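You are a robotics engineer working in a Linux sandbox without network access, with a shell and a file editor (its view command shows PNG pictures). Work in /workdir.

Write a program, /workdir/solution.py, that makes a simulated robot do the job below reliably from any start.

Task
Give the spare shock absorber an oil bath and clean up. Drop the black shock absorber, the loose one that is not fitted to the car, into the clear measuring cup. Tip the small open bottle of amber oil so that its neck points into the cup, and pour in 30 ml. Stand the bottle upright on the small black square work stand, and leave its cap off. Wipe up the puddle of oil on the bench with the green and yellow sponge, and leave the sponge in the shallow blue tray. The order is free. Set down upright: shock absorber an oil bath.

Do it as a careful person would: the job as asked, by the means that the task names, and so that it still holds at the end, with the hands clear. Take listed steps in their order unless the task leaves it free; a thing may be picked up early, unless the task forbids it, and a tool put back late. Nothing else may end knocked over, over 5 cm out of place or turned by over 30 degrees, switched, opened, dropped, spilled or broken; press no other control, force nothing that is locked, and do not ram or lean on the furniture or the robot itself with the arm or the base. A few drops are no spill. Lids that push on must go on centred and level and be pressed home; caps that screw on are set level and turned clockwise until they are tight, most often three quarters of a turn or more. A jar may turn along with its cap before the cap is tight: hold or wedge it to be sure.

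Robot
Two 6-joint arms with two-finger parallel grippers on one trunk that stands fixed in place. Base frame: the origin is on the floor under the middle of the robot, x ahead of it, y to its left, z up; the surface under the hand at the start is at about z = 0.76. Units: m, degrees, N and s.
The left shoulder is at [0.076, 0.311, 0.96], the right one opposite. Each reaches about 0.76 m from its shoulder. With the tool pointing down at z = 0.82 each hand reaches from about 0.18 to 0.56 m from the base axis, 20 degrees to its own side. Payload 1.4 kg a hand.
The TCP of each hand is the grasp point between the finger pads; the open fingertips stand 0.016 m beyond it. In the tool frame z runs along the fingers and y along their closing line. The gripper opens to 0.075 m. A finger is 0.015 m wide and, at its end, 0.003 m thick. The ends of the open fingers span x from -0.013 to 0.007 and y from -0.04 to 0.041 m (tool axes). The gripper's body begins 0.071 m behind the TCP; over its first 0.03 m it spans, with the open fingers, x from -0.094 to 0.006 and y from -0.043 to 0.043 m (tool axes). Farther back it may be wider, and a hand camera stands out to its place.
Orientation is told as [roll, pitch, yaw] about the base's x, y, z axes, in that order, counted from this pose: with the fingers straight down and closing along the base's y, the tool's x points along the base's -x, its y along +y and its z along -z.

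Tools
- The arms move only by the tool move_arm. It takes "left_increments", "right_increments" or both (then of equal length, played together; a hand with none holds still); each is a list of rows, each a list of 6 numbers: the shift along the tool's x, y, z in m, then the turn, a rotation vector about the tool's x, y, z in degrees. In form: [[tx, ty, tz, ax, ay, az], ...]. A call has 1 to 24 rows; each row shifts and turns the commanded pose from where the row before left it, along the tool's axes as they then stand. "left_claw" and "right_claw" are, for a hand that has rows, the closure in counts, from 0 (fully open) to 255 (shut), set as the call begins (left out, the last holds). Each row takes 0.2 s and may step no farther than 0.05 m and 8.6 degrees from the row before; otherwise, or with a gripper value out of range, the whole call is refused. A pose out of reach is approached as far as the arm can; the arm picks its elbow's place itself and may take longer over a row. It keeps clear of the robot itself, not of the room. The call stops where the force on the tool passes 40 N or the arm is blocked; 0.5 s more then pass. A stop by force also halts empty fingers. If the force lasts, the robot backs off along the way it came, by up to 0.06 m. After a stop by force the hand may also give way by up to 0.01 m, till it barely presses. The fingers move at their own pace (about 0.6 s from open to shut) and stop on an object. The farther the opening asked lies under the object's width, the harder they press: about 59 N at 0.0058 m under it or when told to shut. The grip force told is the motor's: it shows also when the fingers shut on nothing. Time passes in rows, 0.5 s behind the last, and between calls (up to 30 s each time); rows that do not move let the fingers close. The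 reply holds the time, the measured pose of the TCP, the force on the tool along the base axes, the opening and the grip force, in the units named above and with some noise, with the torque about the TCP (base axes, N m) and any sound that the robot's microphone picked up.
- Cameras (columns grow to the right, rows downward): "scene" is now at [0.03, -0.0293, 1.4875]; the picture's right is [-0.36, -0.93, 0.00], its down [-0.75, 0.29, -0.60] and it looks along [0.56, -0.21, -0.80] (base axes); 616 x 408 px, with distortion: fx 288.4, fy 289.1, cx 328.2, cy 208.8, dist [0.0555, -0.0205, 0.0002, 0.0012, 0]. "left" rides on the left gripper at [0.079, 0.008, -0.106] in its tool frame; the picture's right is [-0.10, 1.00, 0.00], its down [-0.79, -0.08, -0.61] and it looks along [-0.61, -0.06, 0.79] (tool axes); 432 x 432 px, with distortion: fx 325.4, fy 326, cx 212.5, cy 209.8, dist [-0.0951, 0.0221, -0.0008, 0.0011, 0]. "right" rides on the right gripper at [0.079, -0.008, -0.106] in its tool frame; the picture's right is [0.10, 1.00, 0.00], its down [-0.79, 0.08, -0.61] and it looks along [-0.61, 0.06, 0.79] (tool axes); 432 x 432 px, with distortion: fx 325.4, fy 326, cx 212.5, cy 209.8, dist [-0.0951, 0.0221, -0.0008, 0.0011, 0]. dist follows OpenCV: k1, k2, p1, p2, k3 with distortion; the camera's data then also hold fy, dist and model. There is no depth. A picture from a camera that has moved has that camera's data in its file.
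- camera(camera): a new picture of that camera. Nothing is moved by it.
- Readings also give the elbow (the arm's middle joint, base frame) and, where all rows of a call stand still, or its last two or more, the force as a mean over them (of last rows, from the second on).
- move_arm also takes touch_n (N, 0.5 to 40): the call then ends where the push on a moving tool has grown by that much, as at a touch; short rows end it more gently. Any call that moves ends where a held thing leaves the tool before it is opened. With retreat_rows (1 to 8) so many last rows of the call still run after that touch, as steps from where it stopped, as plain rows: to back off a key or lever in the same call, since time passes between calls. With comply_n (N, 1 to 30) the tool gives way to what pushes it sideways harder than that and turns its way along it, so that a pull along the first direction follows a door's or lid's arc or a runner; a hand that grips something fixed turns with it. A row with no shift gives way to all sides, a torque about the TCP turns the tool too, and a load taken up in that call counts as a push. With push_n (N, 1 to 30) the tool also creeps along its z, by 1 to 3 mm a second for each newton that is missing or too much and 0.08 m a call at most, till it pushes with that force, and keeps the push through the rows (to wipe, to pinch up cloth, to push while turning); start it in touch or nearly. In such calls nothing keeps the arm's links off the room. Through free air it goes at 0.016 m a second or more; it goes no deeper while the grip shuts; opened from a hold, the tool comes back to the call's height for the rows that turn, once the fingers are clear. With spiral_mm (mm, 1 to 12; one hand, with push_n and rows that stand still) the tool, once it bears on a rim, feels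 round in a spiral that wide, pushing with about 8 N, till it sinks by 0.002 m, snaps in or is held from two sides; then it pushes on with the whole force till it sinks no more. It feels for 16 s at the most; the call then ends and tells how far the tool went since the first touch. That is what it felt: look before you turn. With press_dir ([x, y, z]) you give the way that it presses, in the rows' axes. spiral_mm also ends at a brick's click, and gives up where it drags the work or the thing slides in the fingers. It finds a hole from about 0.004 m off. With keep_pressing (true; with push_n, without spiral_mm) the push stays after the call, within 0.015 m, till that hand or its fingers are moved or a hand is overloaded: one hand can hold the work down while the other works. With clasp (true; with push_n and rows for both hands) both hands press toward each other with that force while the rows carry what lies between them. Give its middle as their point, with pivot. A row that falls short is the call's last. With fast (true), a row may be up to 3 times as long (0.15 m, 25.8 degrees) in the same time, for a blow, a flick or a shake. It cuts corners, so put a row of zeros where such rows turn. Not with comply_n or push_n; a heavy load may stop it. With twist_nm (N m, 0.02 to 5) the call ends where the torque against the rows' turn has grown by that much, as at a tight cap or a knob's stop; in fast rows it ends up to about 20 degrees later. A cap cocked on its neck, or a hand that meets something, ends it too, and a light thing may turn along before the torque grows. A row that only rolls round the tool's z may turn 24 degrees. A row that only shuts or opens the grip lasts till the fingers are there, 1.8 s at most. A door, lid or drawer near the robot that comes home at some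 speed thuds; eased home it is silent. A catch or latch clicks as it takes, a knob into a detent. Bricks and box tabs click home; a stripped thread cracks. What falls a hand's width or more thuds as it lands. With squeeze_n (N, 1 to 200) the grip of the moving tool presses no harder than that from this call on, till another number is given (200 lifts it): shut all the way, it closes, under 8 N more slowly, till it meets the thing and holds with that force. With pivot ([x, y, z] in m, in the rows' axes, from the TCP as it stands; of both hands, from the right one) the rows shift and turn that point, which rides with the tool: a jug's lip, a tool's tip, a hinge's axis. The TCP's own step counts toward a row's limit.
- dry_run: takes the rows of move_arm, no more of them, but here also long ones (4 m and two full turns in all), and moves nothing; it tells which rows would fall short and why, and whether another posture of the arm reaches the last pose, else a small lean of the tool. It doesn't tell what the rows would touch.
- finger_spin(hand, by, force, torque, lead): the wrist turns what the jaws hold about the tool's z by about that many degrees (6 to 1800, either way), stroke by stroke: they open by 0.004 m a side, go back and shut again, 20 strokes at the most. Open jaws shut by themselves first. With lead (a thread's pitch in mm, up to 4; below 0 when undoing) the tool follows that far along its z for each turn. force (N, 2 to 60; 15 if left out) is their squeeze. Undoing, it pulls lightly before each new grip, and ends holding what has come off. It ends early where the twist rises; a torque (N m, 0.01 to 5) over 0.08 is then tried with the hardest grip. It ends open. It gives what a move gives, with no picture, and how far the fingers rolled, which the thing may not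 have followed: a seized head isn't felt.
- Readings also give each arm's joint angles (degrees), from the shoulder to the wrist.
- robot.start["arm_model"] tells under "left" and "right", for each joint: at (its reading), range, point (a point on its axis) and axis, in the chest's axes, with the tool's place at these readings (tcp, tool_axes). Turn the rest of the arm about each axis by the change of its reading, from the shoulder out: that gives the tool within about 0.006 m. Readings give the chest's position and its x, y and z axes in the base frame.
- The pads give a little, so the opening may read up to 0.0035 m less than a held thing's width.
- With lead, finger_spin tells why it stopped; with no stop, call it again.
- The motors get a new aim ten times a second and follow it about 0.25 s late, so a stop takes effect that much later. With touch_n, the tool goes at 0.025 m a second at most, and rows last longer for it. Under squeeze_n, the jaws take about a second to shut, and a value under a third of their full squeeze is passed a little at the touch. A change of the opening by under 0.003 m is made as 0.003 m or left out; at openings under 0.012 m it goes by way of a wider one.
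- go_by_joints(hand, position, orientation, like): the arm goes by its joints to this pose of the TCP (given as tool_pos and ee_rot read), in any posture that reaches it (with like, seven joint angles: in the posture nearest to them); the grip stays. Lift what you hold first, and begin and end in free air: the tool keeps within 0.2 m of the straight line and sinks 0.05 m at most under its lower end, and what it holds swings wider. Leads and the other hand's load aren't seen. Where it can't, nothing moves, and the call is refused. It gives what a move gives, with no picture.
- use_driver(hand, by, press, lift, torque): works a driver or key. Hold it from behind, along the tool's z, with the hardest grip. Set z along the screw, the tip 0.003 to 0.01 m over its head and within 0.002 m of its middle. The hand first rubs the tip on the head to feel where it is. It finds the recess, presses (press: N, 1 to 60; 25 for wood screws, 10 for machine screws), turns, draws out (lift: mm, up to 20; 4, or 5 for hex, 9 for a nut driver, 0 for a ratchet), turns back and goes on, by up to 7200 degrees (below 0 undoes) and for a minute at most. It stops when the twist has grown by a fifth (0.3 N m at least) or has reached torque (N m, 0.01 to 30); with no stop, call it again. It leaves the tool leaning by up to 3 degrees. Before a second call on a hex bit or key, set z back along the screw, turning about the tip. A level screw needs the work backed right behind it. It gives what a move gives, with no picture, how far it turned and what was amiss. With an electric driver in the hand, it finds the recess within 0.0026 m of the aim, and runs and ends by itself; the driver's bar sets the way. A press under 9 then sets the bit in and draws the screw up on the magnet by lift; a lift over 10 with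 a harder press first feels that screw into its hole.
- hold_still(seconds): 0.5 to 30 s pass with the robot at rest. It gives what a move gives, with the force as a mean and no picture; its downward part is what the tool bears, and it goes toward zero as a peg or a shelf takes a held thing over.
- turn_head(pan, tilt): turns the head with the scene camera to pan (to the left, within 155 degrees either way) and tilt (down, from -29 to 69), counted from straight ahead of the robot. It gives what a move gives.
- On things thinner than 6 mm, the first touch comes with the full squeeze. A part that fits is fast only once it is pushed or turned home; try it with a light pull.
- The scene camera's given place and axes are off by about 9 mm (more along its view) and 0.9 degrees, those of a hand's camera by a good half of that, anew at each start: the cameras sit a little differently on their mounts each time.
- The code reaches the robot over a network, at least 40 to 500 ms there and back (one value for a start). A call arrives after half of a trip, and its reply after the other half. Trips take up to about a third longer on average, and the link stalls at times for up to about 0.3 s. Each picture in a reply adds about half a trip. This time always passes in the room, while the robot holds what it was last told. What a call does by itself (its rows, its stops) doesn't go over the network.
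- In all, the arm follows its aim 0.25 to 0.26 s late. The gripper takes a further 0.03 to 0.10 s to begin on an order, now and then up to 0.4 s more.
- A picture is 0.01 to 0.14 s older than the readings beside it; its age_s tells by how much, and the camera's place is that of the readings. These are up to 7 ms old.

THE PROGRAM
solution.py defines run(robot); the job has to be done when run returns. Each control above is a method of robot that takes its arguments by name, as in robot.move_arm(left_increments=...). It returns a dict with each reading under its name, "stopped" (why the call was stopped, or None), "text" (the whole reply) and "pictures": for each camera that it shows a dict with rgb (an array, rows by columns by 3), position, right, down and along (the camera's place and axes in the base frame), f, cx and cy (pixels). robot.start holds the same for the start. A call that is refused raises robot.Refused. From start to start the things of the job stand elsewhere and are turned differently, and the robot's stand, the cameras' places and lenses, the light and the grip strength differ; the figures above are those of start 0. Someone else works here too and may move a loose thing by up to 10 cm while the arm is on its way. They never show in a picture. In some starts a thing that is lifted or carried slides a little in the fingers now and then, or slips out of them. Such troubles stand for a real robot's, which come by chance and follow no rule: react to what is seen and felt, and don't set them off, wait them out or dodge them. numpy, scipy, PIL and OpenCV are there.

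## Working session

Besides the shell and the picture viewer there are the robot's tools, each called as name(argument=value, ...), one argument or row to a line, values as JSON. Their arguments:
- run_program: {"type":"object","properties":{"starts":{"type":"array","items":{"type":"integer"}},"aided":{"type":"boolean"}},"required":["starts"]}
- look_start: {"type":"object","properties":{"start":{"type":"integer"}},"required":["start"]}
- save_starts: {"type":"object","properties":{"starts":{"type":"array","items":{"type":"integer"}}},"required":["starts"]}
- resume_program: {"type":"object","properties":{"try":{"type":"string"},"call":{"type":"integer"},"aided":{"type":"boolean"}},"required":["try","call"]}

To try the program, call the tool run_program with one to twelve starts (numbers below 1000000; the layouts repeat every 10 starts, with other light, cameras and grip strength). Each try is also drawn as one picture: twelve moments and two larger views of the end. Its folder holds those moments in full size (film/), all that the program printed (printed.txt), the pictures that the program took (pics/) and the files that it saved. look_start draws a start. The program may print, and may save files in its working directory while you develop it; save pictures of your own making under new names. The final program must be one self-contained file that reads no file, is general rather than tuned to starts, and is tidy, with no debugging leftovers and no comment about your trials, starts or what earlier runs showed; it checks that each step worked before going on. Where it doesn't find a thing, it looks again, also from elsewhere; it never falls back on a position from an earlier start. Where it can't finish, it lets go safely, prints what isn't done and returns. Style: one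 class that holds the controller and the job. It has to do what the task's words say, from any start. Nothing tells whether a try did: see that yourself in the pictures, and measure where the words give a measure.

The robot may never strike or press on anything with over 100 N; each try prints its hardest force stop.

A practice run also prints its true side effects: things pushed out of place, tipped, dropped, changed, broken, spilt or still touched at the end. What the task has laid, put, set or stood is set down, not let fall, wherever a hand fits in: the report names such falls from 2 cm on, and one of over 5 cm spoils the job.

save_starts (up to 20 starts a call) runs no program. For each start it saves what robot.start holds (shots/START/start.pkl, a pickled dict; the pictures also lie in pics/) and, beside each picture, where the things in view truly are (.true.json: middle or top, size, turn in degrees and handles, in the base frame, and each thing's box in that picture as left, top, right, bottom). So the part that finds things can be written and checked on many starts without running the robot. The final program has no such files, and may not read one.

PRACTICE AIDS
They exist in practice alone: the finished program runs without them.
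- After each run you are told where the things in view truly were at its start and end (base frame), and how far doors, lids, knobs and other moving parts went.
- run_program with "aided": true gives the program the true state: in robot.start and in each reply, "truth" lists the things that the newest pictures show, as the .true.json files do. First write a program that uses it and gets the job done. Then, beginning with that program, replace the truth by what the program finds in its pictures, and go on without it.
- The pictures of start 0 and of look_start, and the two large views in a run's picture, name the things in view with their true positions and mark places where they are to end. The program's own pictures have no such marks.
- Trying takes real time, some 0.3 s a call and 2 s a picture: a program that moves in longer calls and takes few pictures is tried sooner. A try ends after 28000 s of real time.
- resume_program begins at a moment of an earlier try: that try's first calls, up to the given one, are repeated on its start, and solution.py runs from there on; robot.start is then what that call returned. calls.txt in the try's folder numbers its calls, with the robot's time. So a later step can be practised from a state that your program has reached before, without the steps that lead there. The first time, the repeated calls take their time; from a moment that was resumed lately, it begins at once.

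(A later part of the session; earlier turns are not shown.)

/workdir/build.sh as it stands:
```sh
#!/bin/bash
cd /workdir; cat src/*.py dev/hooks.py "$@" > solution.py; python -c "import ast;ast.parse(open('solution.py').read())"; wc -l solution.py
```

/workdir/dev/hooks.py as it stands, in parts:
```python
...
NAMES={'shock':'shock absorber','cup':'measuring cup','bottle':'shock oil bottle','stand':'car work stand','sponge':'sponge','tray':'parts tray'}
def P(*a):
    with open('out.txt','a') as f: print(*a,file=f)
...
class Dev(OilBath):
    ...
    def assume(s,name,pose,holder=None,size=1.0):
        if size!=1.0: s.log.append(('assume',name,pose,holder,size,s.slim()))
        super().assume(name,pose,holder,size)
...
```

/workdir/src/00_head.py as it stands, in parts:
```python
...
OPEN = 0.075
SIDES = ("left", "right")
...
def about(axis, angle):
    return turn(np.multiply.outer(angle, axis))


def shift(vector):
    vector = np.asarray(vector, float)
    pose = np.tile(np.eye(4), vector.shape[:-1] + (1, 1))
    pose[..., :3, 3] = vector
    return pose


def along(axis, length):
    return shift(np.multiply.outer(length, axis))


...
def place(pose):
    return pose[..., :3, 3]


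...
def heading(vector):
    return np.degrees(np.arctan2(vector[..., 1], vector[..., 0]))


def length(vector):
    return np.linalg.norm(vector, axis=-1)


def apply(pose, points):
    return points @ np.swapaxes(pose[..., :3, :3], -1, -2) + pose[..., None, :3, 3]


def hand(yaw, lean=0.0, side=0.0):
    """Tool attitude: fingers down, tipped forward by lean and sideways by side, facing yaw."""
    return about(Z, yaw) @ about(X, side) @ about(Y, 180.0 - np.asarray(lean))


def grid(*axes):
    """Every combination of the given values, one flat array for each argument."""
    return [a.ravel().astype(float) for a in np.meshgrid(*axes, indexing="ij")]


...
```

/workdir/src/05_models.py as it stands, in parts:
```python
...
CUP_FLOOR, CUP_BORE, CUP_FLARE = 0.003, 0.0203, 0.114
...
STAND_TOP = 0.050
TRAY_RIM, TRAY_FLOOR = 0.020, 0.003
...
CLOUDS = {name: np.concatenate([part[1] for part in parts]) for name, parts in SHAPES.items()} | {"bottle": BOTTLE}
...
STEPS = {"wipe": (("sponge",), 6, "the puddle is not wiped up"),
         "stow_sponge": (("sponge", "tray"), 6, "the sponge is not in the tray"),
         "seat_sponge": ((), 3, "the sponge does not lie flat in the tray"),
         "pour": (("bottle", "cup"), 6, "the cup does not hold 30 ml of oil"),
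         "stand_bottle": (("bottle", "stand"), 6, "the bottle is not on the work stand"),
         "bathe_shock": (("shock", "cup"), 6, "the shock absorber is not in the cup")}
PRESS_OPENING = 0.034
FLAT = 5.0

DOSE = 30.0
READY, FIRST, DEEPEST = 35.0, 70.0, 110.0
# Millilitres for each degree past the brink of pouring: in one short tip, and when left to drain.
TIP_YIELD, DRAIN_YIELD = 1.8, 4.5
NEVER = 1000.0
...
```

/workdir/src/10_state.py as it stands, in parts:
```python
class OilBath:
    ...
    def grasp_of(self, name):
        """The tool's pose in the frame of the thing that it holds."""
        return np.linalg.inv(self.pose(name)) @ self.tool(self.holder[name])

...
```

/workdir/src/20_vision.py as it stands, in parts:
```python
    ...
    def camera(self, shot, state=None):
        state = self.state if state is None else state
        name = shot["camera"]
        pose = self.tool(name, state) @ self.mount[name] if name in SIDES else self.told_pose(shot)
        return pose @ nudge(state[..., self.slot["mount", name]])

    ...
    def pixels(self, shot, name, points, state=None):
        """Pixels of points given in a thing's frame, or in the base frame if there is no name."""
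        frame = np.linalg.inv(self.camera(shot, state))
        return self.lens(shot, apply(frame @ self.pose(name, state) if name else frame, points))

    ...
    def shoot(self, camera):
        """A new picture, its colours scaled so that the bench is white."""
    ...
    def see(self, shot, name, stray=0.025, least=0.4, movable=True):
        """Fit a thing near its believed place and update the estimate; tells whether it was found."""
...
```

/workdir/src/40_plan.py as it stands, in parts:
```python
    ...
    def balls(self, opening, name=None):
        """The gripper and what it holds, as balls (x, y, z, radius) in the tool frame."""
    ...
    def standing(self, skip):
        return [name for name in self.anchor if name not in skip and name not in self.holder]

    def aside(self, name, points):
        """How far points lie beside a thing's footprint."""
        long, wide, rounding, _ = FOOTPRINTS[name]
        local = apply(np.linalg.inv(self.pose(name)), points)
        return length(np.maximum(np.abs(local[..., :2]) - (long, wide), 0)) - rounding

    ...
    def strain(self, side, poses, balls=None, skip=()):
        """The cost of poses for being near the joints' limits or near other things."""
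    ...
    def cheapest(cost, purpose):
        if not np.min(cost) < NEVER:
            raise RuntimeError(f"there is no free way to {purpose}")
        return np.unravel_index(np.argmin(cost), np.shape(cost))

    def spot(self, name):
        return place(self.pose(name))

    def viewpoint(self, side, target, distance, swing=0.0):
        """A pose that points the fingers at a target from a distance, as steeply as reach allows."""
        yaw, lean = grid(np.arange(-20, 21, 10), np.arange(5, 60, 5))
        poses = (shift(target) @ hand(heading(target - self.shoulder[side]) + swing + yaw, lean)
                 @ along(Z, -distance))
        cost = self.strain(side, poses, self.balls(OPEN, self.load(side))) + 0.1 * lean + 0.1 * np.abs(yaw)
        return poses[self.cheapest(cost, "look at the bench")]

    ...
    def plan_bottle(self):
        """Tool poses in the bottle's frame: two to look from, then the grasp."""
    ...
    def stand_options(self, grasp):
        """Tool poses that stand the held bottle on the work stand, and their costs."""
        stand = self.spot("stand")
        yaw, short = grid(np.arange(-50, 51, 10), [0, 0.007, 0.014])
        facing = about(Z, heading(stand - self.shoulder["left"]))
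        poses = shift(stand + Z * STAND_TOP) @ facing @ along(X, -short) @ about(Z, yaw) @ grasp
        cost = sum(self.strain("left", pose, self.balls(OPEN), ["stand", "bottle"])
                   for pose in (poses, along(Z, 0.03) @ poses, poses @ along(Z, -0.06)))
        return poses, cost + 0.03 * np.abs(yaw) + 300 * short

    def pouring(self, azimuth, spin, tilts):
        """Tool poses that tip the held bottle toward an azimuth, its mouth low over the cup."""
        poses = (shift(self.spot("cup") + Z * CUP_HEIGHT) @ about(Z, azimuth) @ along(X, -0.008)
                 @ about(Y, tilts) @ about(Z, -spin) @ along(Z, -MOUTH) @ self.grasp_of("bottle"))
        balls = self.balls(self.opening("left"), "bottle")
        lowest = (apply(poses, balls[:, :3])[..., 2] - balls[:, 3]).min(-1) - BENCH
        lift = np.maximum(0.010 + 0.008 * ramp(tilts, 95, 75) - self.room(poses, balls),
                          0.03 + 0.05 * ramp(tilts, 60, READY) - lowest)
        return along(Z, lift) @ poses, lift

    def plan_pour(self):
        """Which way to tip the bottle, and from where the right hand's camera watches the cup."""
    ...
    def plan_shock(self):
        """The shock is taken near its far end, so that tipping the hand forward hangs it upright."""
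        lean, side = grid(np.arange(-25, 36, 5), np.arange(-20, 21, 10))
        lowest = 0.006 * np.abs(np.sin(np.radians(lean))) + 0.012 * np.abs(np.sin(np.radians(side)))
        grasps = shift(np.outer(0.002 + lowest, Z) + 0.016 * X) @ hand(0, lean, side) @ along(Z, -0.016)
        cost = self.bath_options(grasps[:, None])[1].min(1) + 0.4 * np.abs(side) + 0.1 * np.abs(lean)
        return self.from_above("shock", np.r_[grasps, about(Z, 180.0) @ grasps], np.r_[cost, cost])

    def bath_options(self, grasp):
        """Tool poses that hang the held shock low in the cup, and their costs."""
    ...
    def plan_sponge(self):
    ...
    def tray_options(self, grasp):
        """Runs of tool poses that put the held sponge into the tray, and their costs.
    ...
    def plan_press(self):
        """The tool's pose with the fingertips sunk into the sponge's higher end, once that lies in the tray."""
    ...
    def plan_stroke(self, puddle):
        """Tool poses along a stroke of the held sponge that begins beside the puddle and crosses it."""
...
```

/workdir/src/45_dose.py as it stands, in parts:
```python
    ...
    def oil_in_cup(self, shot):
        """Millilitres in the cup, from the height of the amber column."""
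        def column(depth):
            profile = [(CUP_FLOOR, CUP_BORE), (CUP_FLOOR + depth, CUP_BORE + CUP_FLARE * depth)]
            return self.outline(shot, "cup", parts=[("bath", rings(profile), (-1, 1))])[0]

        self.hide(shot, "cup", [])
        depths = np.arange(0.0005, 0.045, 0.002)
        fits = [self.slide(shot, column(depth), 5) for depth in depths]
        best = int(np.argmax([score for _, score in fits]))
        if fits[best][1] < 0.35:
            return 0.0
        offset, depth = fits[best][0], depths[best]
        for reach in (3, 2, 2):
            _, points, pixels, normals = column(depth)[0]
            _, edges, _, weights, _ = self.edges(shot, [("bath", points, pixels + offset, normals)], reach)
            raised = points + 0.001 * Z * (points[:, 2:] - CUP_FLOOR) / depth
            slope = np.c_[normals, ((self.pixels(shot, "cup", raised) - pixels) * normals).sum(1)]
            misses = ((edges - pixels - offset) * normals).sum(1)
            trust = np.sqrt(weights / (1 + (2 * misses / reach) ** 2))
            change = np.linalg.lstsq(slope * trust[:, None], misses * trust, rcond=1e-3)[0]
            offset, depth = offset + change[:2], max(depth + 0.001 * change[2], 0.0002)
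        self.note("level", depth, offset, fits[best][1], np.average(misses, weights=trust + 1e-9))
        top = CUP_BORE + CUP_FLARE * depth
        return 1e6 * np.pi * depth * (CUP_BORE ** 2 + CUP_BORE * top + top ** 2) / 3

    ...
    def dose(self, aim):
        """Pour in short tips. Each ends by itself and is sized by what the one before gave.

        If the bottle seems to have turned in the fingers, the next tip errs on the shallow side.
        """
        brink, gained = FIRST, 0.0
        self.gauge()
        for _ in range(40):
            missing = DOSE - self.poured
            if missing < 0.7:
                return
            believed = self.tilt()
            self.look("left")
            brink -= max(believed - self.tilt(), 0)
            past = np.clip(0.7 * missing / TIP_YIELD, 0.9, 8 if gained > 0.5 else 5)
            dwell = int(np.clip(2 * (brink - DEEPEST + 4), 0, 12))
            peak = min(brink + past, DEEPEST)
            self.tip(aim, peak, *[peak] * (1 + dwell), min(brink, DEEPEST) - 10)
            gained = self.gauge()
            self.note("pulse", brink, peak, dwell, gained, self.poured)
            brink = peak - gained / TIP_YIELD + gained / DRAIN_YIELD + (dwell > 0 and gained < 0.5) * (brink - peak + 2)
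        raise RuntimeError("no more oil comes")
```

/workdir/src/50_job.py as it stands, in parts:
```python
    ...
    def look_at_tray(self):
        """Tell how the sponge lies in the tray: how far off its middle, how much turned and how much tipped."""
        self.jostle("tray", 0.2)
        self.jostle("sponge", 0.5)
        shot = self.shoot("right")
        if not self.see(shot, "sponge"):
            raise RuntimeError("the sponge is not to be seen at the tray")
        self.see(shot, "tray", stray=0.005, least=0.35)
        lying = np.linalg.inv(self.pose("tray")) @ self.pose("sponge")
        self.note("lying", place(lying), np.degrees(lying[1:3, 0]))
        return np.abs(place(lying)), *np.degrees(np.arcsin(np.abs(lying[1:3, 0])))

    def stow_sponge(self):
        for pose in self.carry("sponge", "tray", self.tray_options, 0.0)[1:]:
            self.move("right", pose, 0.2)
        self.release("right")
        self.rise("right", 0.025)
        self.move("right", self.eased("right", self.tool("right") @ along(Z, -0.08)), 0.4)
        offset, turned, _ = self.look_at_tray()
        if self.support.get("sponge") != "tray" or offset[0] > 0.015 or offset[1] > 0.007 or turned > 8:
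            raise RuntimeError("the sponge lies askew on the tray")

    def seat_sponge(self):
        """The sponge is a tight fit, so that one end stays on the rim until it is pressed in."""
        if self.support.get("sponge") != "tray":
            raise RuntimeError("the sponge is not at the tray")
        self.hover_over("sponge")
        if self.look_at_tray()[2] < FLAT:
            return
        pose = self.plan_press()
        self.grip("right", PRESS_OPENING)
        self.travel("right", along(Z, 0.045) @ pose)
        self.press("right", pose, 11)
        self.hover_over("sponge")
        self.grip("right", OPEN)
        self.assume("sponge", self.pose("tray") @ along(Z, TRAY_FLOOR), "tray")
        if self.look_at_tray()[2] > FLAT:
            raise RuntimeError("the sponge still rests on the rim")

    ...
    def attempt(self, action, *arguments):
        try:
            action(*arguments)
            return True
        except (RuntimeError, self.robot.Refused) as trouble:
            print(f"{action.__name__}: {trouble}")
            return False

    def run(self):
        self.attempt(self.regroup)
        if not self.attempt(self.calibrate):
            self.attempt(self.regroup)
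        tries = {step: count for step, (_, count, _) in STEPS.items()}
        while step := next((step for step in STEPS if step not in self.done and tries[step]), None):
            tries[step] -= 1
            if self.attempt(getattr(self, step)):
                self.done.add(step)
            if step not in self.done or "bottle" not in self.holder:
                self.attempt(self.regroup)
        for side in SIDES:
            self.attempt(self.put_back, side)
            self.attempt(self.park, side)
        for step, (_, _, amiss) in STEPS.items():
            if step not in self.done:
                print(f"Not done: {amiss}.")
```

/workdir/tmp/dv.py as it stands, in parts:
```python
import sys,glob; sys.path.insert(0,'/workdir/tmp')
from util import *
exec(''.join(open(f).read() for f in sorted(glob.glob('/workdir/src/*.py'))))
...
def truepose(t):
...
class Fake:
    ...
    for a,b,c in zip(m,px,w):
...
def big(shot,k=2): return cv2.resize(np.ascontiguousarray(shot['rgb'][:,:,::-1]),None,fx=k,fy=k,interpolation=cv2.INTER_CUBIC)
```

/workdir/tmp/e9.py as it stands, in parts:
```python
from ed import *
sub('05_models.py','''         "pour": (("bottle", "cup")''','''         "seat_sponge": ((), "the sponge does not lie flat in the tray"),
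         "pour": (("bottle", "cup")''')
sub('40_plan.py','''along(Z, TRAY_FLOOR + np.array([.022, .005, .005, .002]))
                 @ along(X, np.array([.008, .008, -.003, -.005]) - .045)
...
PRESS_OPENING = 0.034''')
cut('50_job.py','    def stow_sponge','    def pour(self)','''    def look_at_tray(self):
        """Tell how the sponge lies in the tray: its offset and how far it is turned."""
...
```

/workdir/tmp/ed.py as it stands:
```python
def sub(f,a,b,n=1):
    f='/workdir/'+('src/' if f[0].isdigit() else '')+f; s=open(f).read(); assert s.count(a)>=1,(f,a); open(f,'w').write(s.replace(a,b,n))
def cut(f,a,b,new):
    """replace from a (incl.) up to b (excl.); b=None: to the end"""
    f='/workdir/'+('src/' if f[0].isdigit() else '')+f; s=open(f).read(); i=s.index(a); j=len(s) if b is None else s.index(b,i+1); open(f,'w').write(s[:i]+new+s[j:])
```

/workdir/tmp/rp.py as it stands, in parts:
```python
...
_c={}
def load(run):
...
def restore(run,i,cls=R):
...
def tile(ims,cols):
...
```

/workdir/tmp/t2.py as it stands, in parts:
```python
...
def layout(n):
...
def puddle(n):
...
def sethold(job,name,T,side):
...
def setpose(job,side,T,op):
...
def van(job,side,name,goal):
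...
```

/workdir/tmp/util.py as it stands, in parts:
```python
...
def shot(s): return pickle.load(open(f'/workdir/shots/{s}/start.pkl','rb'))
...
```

View /workdir/tmp/a.png

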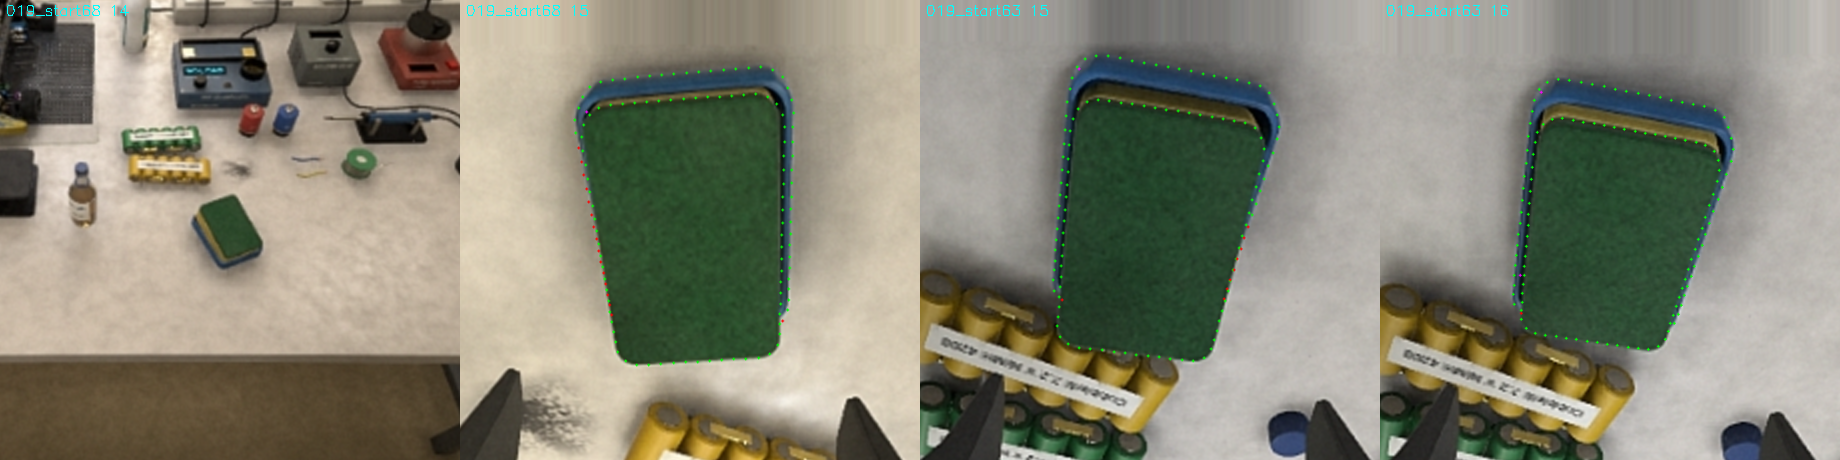

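```bash
cd /workdir/tmp; cat > e1.py <<'EOF'
from ed import *
cut('40_plan.py','        yaw, short = grid(np.arange(-50','    def pouring','''        yaw, short, tip = grid(np.arange(-50, 51, 10), [0, 0.007, 0.014], [0, 3, 6])
        facing = about(Z, heading(stand - self.shoulder["left"]))
        poses = (shift(stand + Z * STAND_TOP) @ facing @ along(X, -short) @ about(Z, yaw)
                 @ along(X, -0.021) @ about(Y, -tip) @ along(X, 0.021) @ grasp)
        cost = sum(self.strain("left", pose, self.balls(OPEN), ["stand", "bottle"])
                   for pose in (poses, along(Z, 0.03) @ poses, poses @ along(Z, -0.06)))
        return poses, cost + 0.03 * np.abs(yaw) + 300 * short + 2 * tip

''')
sub('40_plan.py','"""Tool poses that stand the held bottle on the work stand, and their costs."""','''"""Tool poses that stand the held bottle on the work stand, and their costs.

        At the end of the arm's reach it is set a little short of the middle, or on the near edge of its foot.
        """''')
sub('50_job.py','"""Tell how the sponge lies in the tray: how far off its middle, how much turned and how much tipped."""','"""Tell how the sponge lies in the tray: how far off its middle, how much turned, how high its upper end."""')
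sub('50_job.py','return np.abs(place(lying)), *np.degrees(np.arcsin(np.abs(lying[1:3, 0])))','return np.abs(place(lying)), np.degrees(np.arcsin(abs(lying[1, 0]))), lying[2, 3] + 0.045 * abs(lying[2, 0])')
sub('50_job.py','''        if self.look_at_tray()[2] < FLAT:
            return
''','''        self.look_at_tray()
''')
sub('50_job.py','> FLAT:','> 0.8 * TRAY_RIM:')
sub('05_models.py','FLAT = 5.0\n','')
sub('50_job.py','''                self.done.add(step)
            if step not''','''                self.done.add(step)
            elif tries[step] % 2 == 0:
                for side in SIDES:
                    self.attempt(self.put_back, side)
            if step not''')
sub('50_job.py','    def run(self):\n','    def run(self):\n        """Work through the steps; one that fails is tried again, every other time from a new grasp."""\n')
sub('45_dose.py','missing < 0.7','missing < 1.0')
EOF
python e1.py; cat > v2.py <<'EOF'
from rp import *
ims=[]
for run in sys.argv[1:]:
    L=load(run); idx=[e[1] for e in L['log'] if e[0]=='shoot' and L['pics'][e[1]]['camera']=='right' and 'bottle' in e[2]['holder']]
    j,sh,_=restore(run,idx[-1]); j.see(sh,'cup',.005,.3); ml=j.oil_in_cup(sh); K=7
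    c=j.pixels(sh,'cup',np.array([[0,0,.03]]))[0]; im=cv2.getRectSubPix(big(sh,K),(460,520),tuple((c+.5)*K)); cv2.putText(im,'%s %.1f'%(run,ml),(5,15),0,.5,(255,255,0),1); ims.append(im)
cv2.imwrite('a.png',tile(ims,4))
EOF
python v2.py 019_start6{0,1,2,3,4,7,8,9}
```

```text
(no output)
```

View /workdir/tmp/a.png

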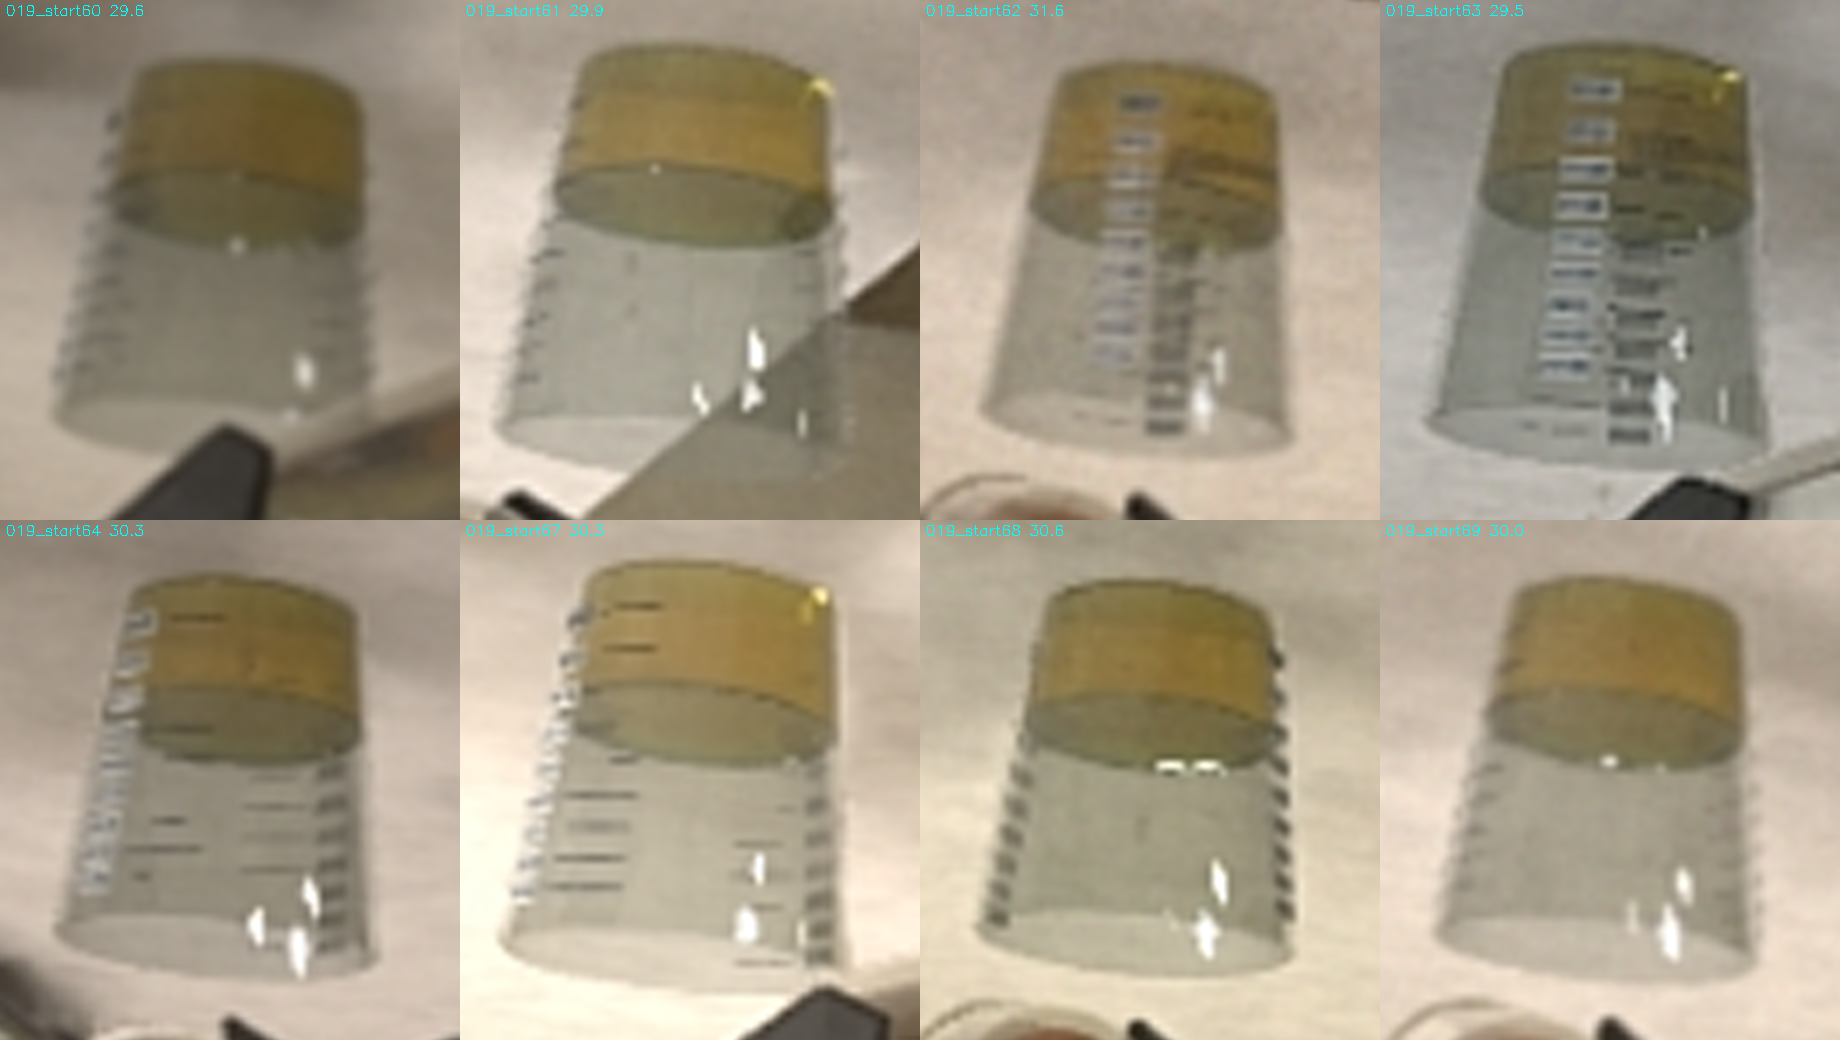

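```bash
cd /workdir/tmp; cat > v3.py <<'EOF'
from rp import *
from scipy.optimize import brentq
def vol(d): t=CUP_BORE+CUP_FLARE*d; return 1e6*np.pi*d*(CUP_BORE**2+CUP_BORE*t+t*t)/3
class V(R):
    def note(s,k,*a):
        if k=='level': s.lv=a
ims=[]
for run in sys.argv[1:]:
    L=load(run); idx=[e[1] for e in L['log'] if e[0]=='shoot' and L['pics'][e[1]]['camera']=='right' and 'bottle' in e[2]['holder']]
    j,sh,_=restore(run,idx[-1],V); j.see(sh,'cup',.005,.3); ml=j.oil_in_cup(sh); K=12; im=big(sh,K); off=j.lv[1]
    eye=place(np.linalg.inv(j.pose('cup'))@j.camera(sh)); a=np.radians(heading(eye)+np.arange(-80,81,16))
    for v,col,dr in [(x,(255,0,0),.0012) for x in range(10,100,10)]+[(ml,(0,0,255),0),(1e-6,(0,0,255),0)]:
        d=brentq(lambda d:vol(d)-v,0,.1); r=CUP_BORE+CUP_FLARE*d+dr; aa=a+(0 if dr else .14)
        for p in j.pixels(sh,'cup',np.c_[r*np.cos(aa),r*np.sin(aa),0*a+CUP_FLOOR+d])+off: cv2.circle(im,tuple(((p+.5)*K).astype(int)),2,col,-1)
    c=j.pixels(sh,'cup',np.array([[0,0,.03]]))[0]; im=cv2.getRectSubPix(im,(620,800),tuple((c+.5)*K)); cv2.putText(im,'%s %.1f'%(run,ml),(5,15),0,.5,(255,255,0),1); ims.append(im); print(run,j.lv)
cv2.imwrite('a.png',tile(ims,3))
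EOF
python v3.py 019_start6{3,4,7}
```

```text
019_start63 (np.float64(0.020388287022804066), array([ 0.5258, -2.5425]), np.float64(0.8499529648406696), np.float64(0.10520753895898882))
019_start64 (np.float64(0.020843620046674994), array([ 0.2535, -2.175 ]), np.float64(0.742126367993905), np.float64(-0.12349556005444748))
019_start67 (np.float64(0.020844344727479727), array([ 0.8097, -1.9248]), np.float64(0.874813062481081), np.float64(-0.0920202680251081))
```

View /workdir/tmp/a.png

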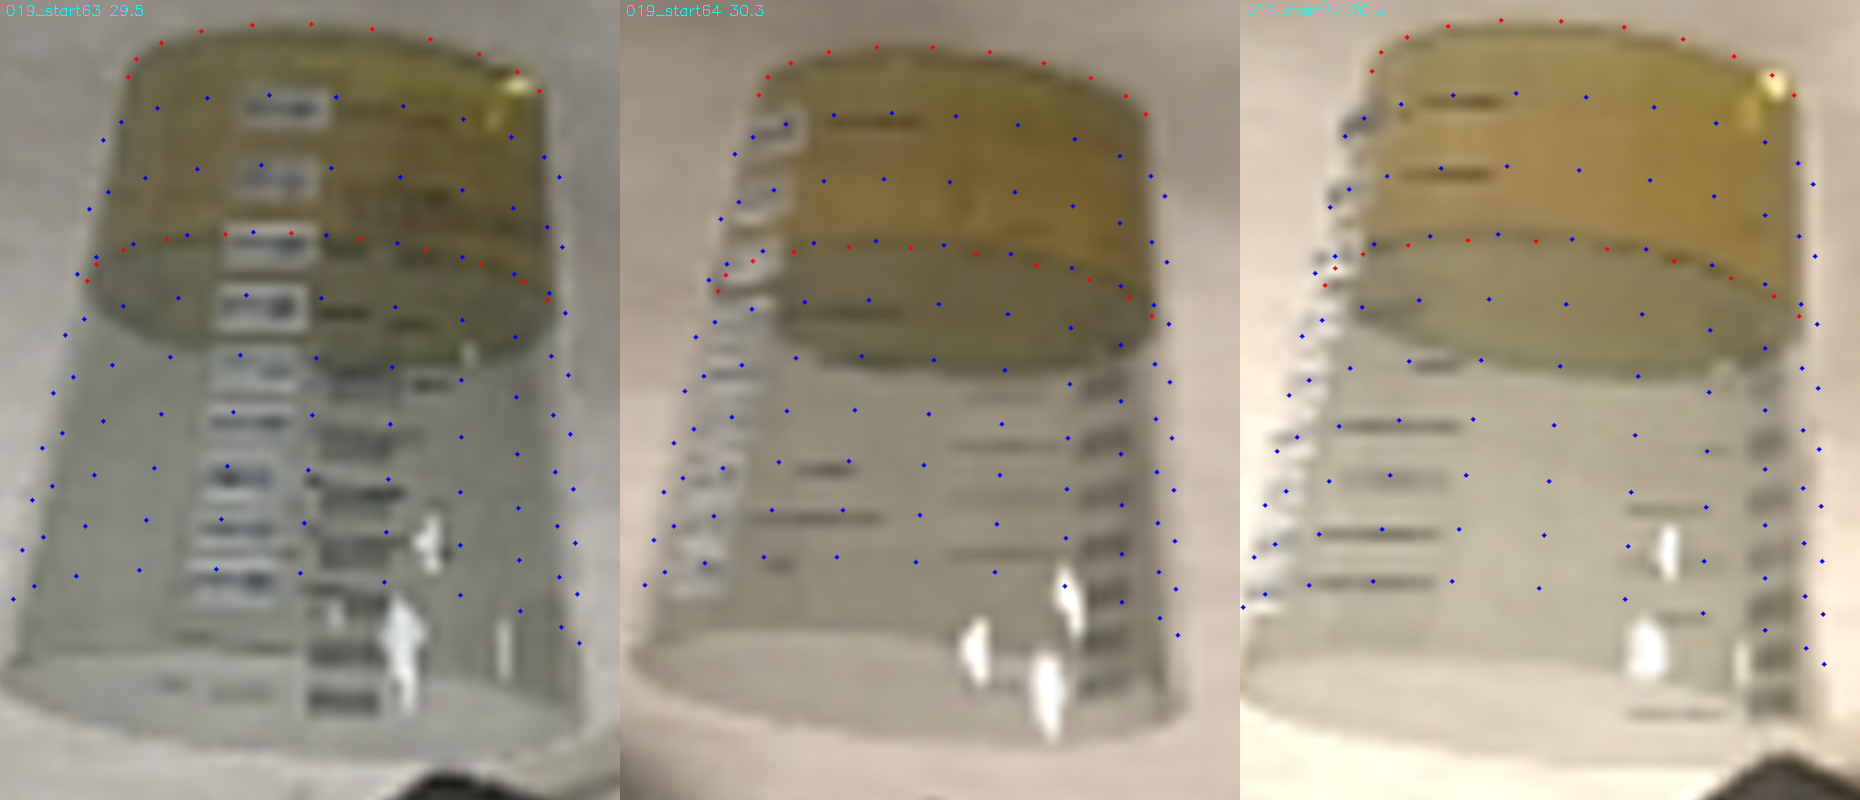

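```bash
cd /workdir/tmp; cat > e1.py <<'EOF'
from ed import *
sub('45_dose.py','        top = CUP_BORE + CUP_FLARE * depth\n','        depth = max(depth - HALO, 0)\n        top = CUP_BORE + CUP_FLARE * depth\n')
sub('05_models.py','DOSE = 30.0\n','DOSE = 30.0\n# Blur makes the column of oil look this much taller than the scale on the cup tells.\nHALO = 0.0008\n')
EOF
python e1.py; cd ..; cat > tmp/t3.py <<'EOF'
"""planner stress: one thing moved by up to 10 cm"""
__name__='x'; exec(open('tmp/t2.py').read())
seed=int(sys.argv[1]); rng=np.random.default_rng(seed); fails={}; N=0
LAY={n:layout(n) for n in range(10)}
t0=time.time()
while time.time()-t0<float(sys.argv[2]):
    n=int(rng.integers(10)); name=rng.choice(['cup','bottle','shock','sponge','tray','stand'],p=[.25,.2,.15,.15,.15,.1])
    job=OilBath(Fake(shot(n))); job.shoot('scene'); job.shots['scene']['colour'][:]=1
    for k,v in LAY[n].items(): job.assume(k,v)
    job.puddle=puddle(n)
    a=rng.uniform(0,2*np.pi); d=rng.uniform(.04,.10)*np.array([np.cos(a),np.sin(a),0]); job.assume(name,shift(d)@LAY[n][name])
    pts=apply(job.pose(name),CLOUDS[name])
    if min(job.aside(o,pts).min() for o in job.standing([name]))<.015 or cdist(pts[:,:2],job.puddle[:,:2]).min()<.01 or pts[:,0].max()>job.spot('stand')[0]+.06 or pts[:,0].min()<.33: continue
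    N+=1; setpose(job,"right",shift([.25,-.5,1.03])@hand(0,10),.075); setpose(job,"left",shift([.25,.5,1.03])@hand(0,10),.075)
    def part(label,f):
        try: f()
        except RuntimeError as e: print(n,name,np.round(d[:2]*100),np.round(job.spot(name)[:2],2),label,e,flush=True); fails[name,label]=fails.get((name,label),0)+1
    def sponge():
        job.hover_over=None
        T=job.pose('sponge')@job.plan_sponge()[-1]; sethold(job,'sponge',T,'right'); job.plan_stroke(job.puddle); P,c=job.tray_options(job.grasp_of('sponge')); i=job.cheapest(c,'tray'); van(job,'right','tray',P[i][0])
        job.assume("sponge",job.pose("tray")@along(Z,.012)@about(Y,-8.*np.sign(job.pose('tray')[0,0])),"tray"); job.viewpoint('right',job.spot('sponge')+.016*Z,.13); job.plan_press()
    part('sponge',sponge); job.assume("sponge",job.pose("tray")@along(Z,.003),"tray"); setpose(job,"right",shift([.25,-.5,1.03])@hand(0,10),.075)
    def bottle():
        job.viewpoint('left',job.spot('bottle')+.054*Z,.13)
        T=job.pose('bottle')@job.plan_bottle()[-1]; sethold(job,'bottle',T,'left'); job.plan_pour(); P,c=job.stand_options(job.grasp_of('bottle')); van(job,'left','stand',P[job.cheapest(c,'stand')])
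    part('bottle',bottle); job.assume('bottle',job.pose('stand')@along(Z,.05),'stand'); setpose(job,"left",shift([.25,.5,1.03])@hand(0,10),.075)
    def shock():
        T=job.pose('shock')@job.plan_shock()[-1]; sethold(job,'shock',T,'left'); P,c=job.bath_options(job.grasp_of('shock')); van(job,'left','cup',P[job.cheapest(c,'bath')])
    part('shock',shock)
print(N,fails)
EOF
export OMP_NUM_THREADS=1 OPENBLAS_NUM_THREADS=1; (python tmp/t3.py 1 240 > tmp/o1.txt 2>&1 & python tmp/t3.py 2 240 > tmp/o2.txt 2>&1; wait); sort tmp/o1.txt tmp/o2.txt | cut -c1-200
```

```text
1 bottle [-9.  0.] [0.53 0.01] sponge there is no free way to take the sponge
1 bottle [-9. -5.] [ 0.53 -0.04] sponge there is no free way to take the sponge
196 {(np.str_('shock'), 'shock'): 4, (np.str_('bottle'), 'sponge'): 1, (np.str_('tray'), 'sponge'): 2, (np.str_('cup'), 'shock'): 3, (np.str_('sponge'), 'sponge'): 1}
198 {(np.str_('bottle'), 'sponge'): 4, (np.str_('bottle'), 'bottle'): 1, (np.str_('cup'), 'shock'): 1, (np.str_('tray'), 'sponge'): 4, (np.str_('stand'), 'bottle'): 1, (np.str_('sponge'), 'sponge'): 2
2 cup [ 2. -7.] [0.58 0.2 ] shock there is no free way to take the shock
2 shock [8. 1.] [0.59 0.21] shock there is no free way to take the shock
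2 stand [-5.  2.] [0.62 0.12] shock there is no free way to take the shock
3 stand [-8.  1.] [0.54 0.11] bottle there is no free way to take the bottle
4 bottle [ 6. -5.] [ 0.7  -0.11] bottle there is no free way to take the bottle
4 cup [-4.  6.] [0.54 0.2 ] shock there is no free way to take the shock
4 shock [ 6. -8.] [0.53 0.09] shock there is no free way to take the shock
4 shock [9. 2.] [0.55 0.19] shock there is no free way to take the shock
4 tray [7. 1.] [ 0.69 -0.17] sponge there is no free way to take the sponge
4 tray [9. 3.] [ 0.71 -0.15] sponge there is no free way to take the sponge
5 sponge [4. 1.] [ 0.59 -0.02] sponge there is no free way to take the sponge
5 sponge [7. 0.] [ 0.62 -0.02] sponge there is no free way to take the sponge
6 shock [ 9. -3.] [0.56 0.05] shock there is no free way to take the shock
6 shock [3. 6.] [0.49 0.14] shock there is no free way to take the shock
6 shock [9. 0.] [0.55 0.08] shock there is no free way to take the shock
6 tray [3. 9.] [ 0.69 -0.11] sponge there is no free way to take the sponge
6 tray [6. 5.] [ 0.71 -0.15] sponge there is no free way to press the sponge in
6 tray [7. 1.] [ 0.72 -0.19] sponge there is no free way to press the sponge in
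7 tray [4. 9.] [ 0.5  -0.13] sponge there is no free way to take the sponge
8 bottle [-4. -5.] [ 0.52 -0.02] sponge there is no free way to take the sponge
8 bottle [-4. -6.] [ 0.52 -0.04] sponge there is no free way to take the sponge
8 bottle [-9.  1.] [0.48 0.04] sponge there is no free way to take the sponge
8 cup [-5.  2.] [0.44 0.27] shock there is no free way to take the shock
8 shock [ 5. -4.] [0.44 0.26] shock there is no free way to take the shock
8 sponge [5. 6.] [0.49 0.02] sponge there is no free way to take the sponge
9 cup [-5. -3.] [0.49 0.14] shock there is no free way to take the shock
```

```bash
cd /workdir/tmp; cat > om.py <<'EOF'
from rp import *
import rp
for f in sorted(glob.glob(f'/workdir/runs/01[6-9]*/log.pkl')):
    run=f.split('/')[-2]; L=load(run); prev={}; held=set(); pe=None
    for e in L['log']:
        if e[0]=='sent':
            if e[4]: held.add(e[4])
            for k,v in NAMES.items():
                t=e[5].get(v)
                if not t or k in held: continue
                c=np.array(t.get('centre') or t['top'])[:2]
                if k in prev and length(c-prev[k])>.025:
                    j=OilBath(Fake(L['start']))
                    for kk,vv in NAMES.items():
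                        if vv in e[5]: j.assume(kk,truepose(e[5][vv]))
                    gap=min((j.aside(o,apply(j.pose(k),CLOUDS[k])).min(),o) for o in j.standing([k]))
                    print(run,k,'t',pe[3]['t'],e[3]['t'],prev[k],c,'d %.0f'%(length(c-prev[k])*1000),'gap %.0f %s'%(gap[0]*1000,gap[1]),e[1],np.round(pe[3][e[1]+'_tool_pos'],2),np.round(e[3][e[1]+'_tool_pos'],2))
                prev[k]=c
            pe=e
    rp._c.clear()
EOF
python om.py
```

```text
016_start33 cup t 301.9 306.6 [0.497 0.216] [0.443 0.222] d 54 gap 52 shock left [0.25 0.51 1.03] [0.46 0.09 0.85]
016_start34 shock t 208.7 211.2 [0.467 0.166] [0.486 0.091] d 77 gap 48 cup left [0.47 0.18 0.89] [0.47 0.17 0.83]
016_start35 cup t 209.5 212.5 [0.616 0.3  ] [0.618 0.273] d 27 gap -2 bottle left [0.61 0.34 0.84] [0.6  0.31 0.83]
017_start43 tray t 101.0 103.0 [ 0.529 -0.154] [ 0.54  -0.233] d 80 gap 6 sponge right [ 0.52 -0.15  0.84] [ 0.54 -0.23  0.89]
017_start43 tray t 103.0 106.7 [ 0.54  -0.233] [ 0.262 -0.492] d 380 gap 8 sponge right [ 0.54 -0.23  0.89] [ 0.26 -0.5   1.03]
017_start48 tray t 128.2 130.8 [ 0.493 -0.21 ] [ 0.436 -0.279] d 89 gap -0 sponge right [ 0.49 -0.21  0.84] [ 0.41 -0.28  0.93]
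017_start48 tray t 130.8 134.1 [ 0.436 -0.279] [ 0.259 -0.503] d 285 gap 7 sponge right [ 0.41 -0.28  0.93] [ 0.25 -0.51  1.03]
018_start53 bottle t 39.0 80.3 [0.521 0.111] [0.514 0.043] d 68 gap 44 stand left [0.25 0.5  1.03] [ 0.37 -0.11  0.85]
019_start60 shock t 223.0 225.3 [0.368 0.114] [0.395 0.065] d 56 gap 83 cup left [0.32 0.1  0.88] [0.33 0.11 0.82]
019_start69 shock t 229.2 231.6 [0.436 0.103] [0.499 0.082] d 66 gap 60 cup left [0.46 0.08 0.89] [0.45 0.09 0.83]
```

```bash
cd /workdir/tmp; cat > e1.py <<'EOF'
from ed import *
sub('50_job.py','"""Work through the steps; one that fails is tried again, every other time from a new grasp."""','''"""Work through the steps and try again where one fails.

        After every other failure the hands put back what they hold and the other half of the job goes first.
        """''')
sub('50_job.py','        while step := next((step for step in STEPS if','        order = list(STEPS)\n        while step := next((step for step in order if')
sub('50_job.py','''            elif tries[step] % 2 == 0:
''','''            elif tries[step] % 2 == 0:
                order = order[3:] + order[:3]
''')
sub('tmp/t3.py','<.015 or','<.04 or')
EOF
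python e1.py; cd ..; export OMP_NUM_THREADS=1 OPENBLAS_NUM_THREADS=1; (python tmp/t3.py 3 280 > tmp/o1.txt 2>&1 & python tmp/t3.py 4 280 > tmp/o2.txt 2>&1; wait); sort tmp/o1.txt tmp/o2.txt | cut -c1-200
```

```text
1 bottle [-9.  0.] [0.53 0.01] sponge there is no free way to take the sponge
205 {(np.str_('tray'), 'sponge'): 4, (np.str_('stand'), 'bottle'): 2}
208 {(np.str_('bottle'), 'sponge'): 1, (np.str_('sponge'), 'sponge'): 1, (np.str_('tray'), 'sponge'): 1, (np.str_('bottle'), 'bottle'): 4, (np.str_('stand'), 'bottle'): 1}
4 bottle [ 8. -6.] [ 0.72 -0.11] bottle there is no free way to take the bottle
4 stand [8. 0.] [0.8  0.05] bottle there is no free way to take the bottle
4 stand [9. 3.] [0.81 0.08] bottle there is no free way to take the bottle
4 tray [ 8. -2.] [ 0.7  -0.21] sponge there is no free way to take the sponge
5 bottle [ 6. -6.] [ 0.72 -0.03] bottle there is no free way to take the bottle
5 stand [ 8. -3.] [0.8  0.12] bottle there is no free way to take the bottle
5 tray [ 9. -2.] [ 0.72 -0.17] sponge there is no free way to press the sponge in
5 tray [7. 6.] [ 0.7  -0.09] sponge there is no free way to press the sponge in
5 tray [9. 4.] [ 0.72 -0.11] sponge there is no free way to press the sponge in
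6 bottle [ 4. -3.] [ 0.69 -0.07] bottle there is no free way to take the bottle
6 tray [6. 7.] [ 0.71 -0.13] sponge there is no free way to press the sponge in
8 sponge [5. 2.] [ 0.49 -0.02] sponge there is no free way to take the sponge
9 bottle [ 6. -2.] [ 0.69 -0.07] bottle there is no free way to take the bottle
```

```bash
cd /workdir; ./build.sh; cat > tmp/sum.sh <<'EOF'
#!/bin/bash
# summary of a dev batch
cd /workdir/runs
for d in $1_start*; do
 echo "$d ml $(grep pulse $d/out.txt | awk '{printf "%.0f:%.1f ",$3,$6}') | high $(grep lying $d/out.txt | tr -d '[]' | awk '{a=$6<0?-$6:$6; printf "%.0f ",1000*($4+0.045*a/57.3)}')| bathed $(grep bathed $d/out.txt | awk '{printf "%s ",$2}')"
 grep -E "TROUBLE|rebased|WRONG|REMARK|Error" $d/out.txt | cut -c1-130
 grep STOPPED $d/out.txt | grep -v "right hand): the held" | cut -c1-130
 grep -E "^     (bottle|cup|shock|sponge|tray|stand) ok q0.[0-4]" $d/out.txt | cut -c1-80
done
EOF
chmod +x tmp/sum.sh
```

```text
1429 solution.py
```

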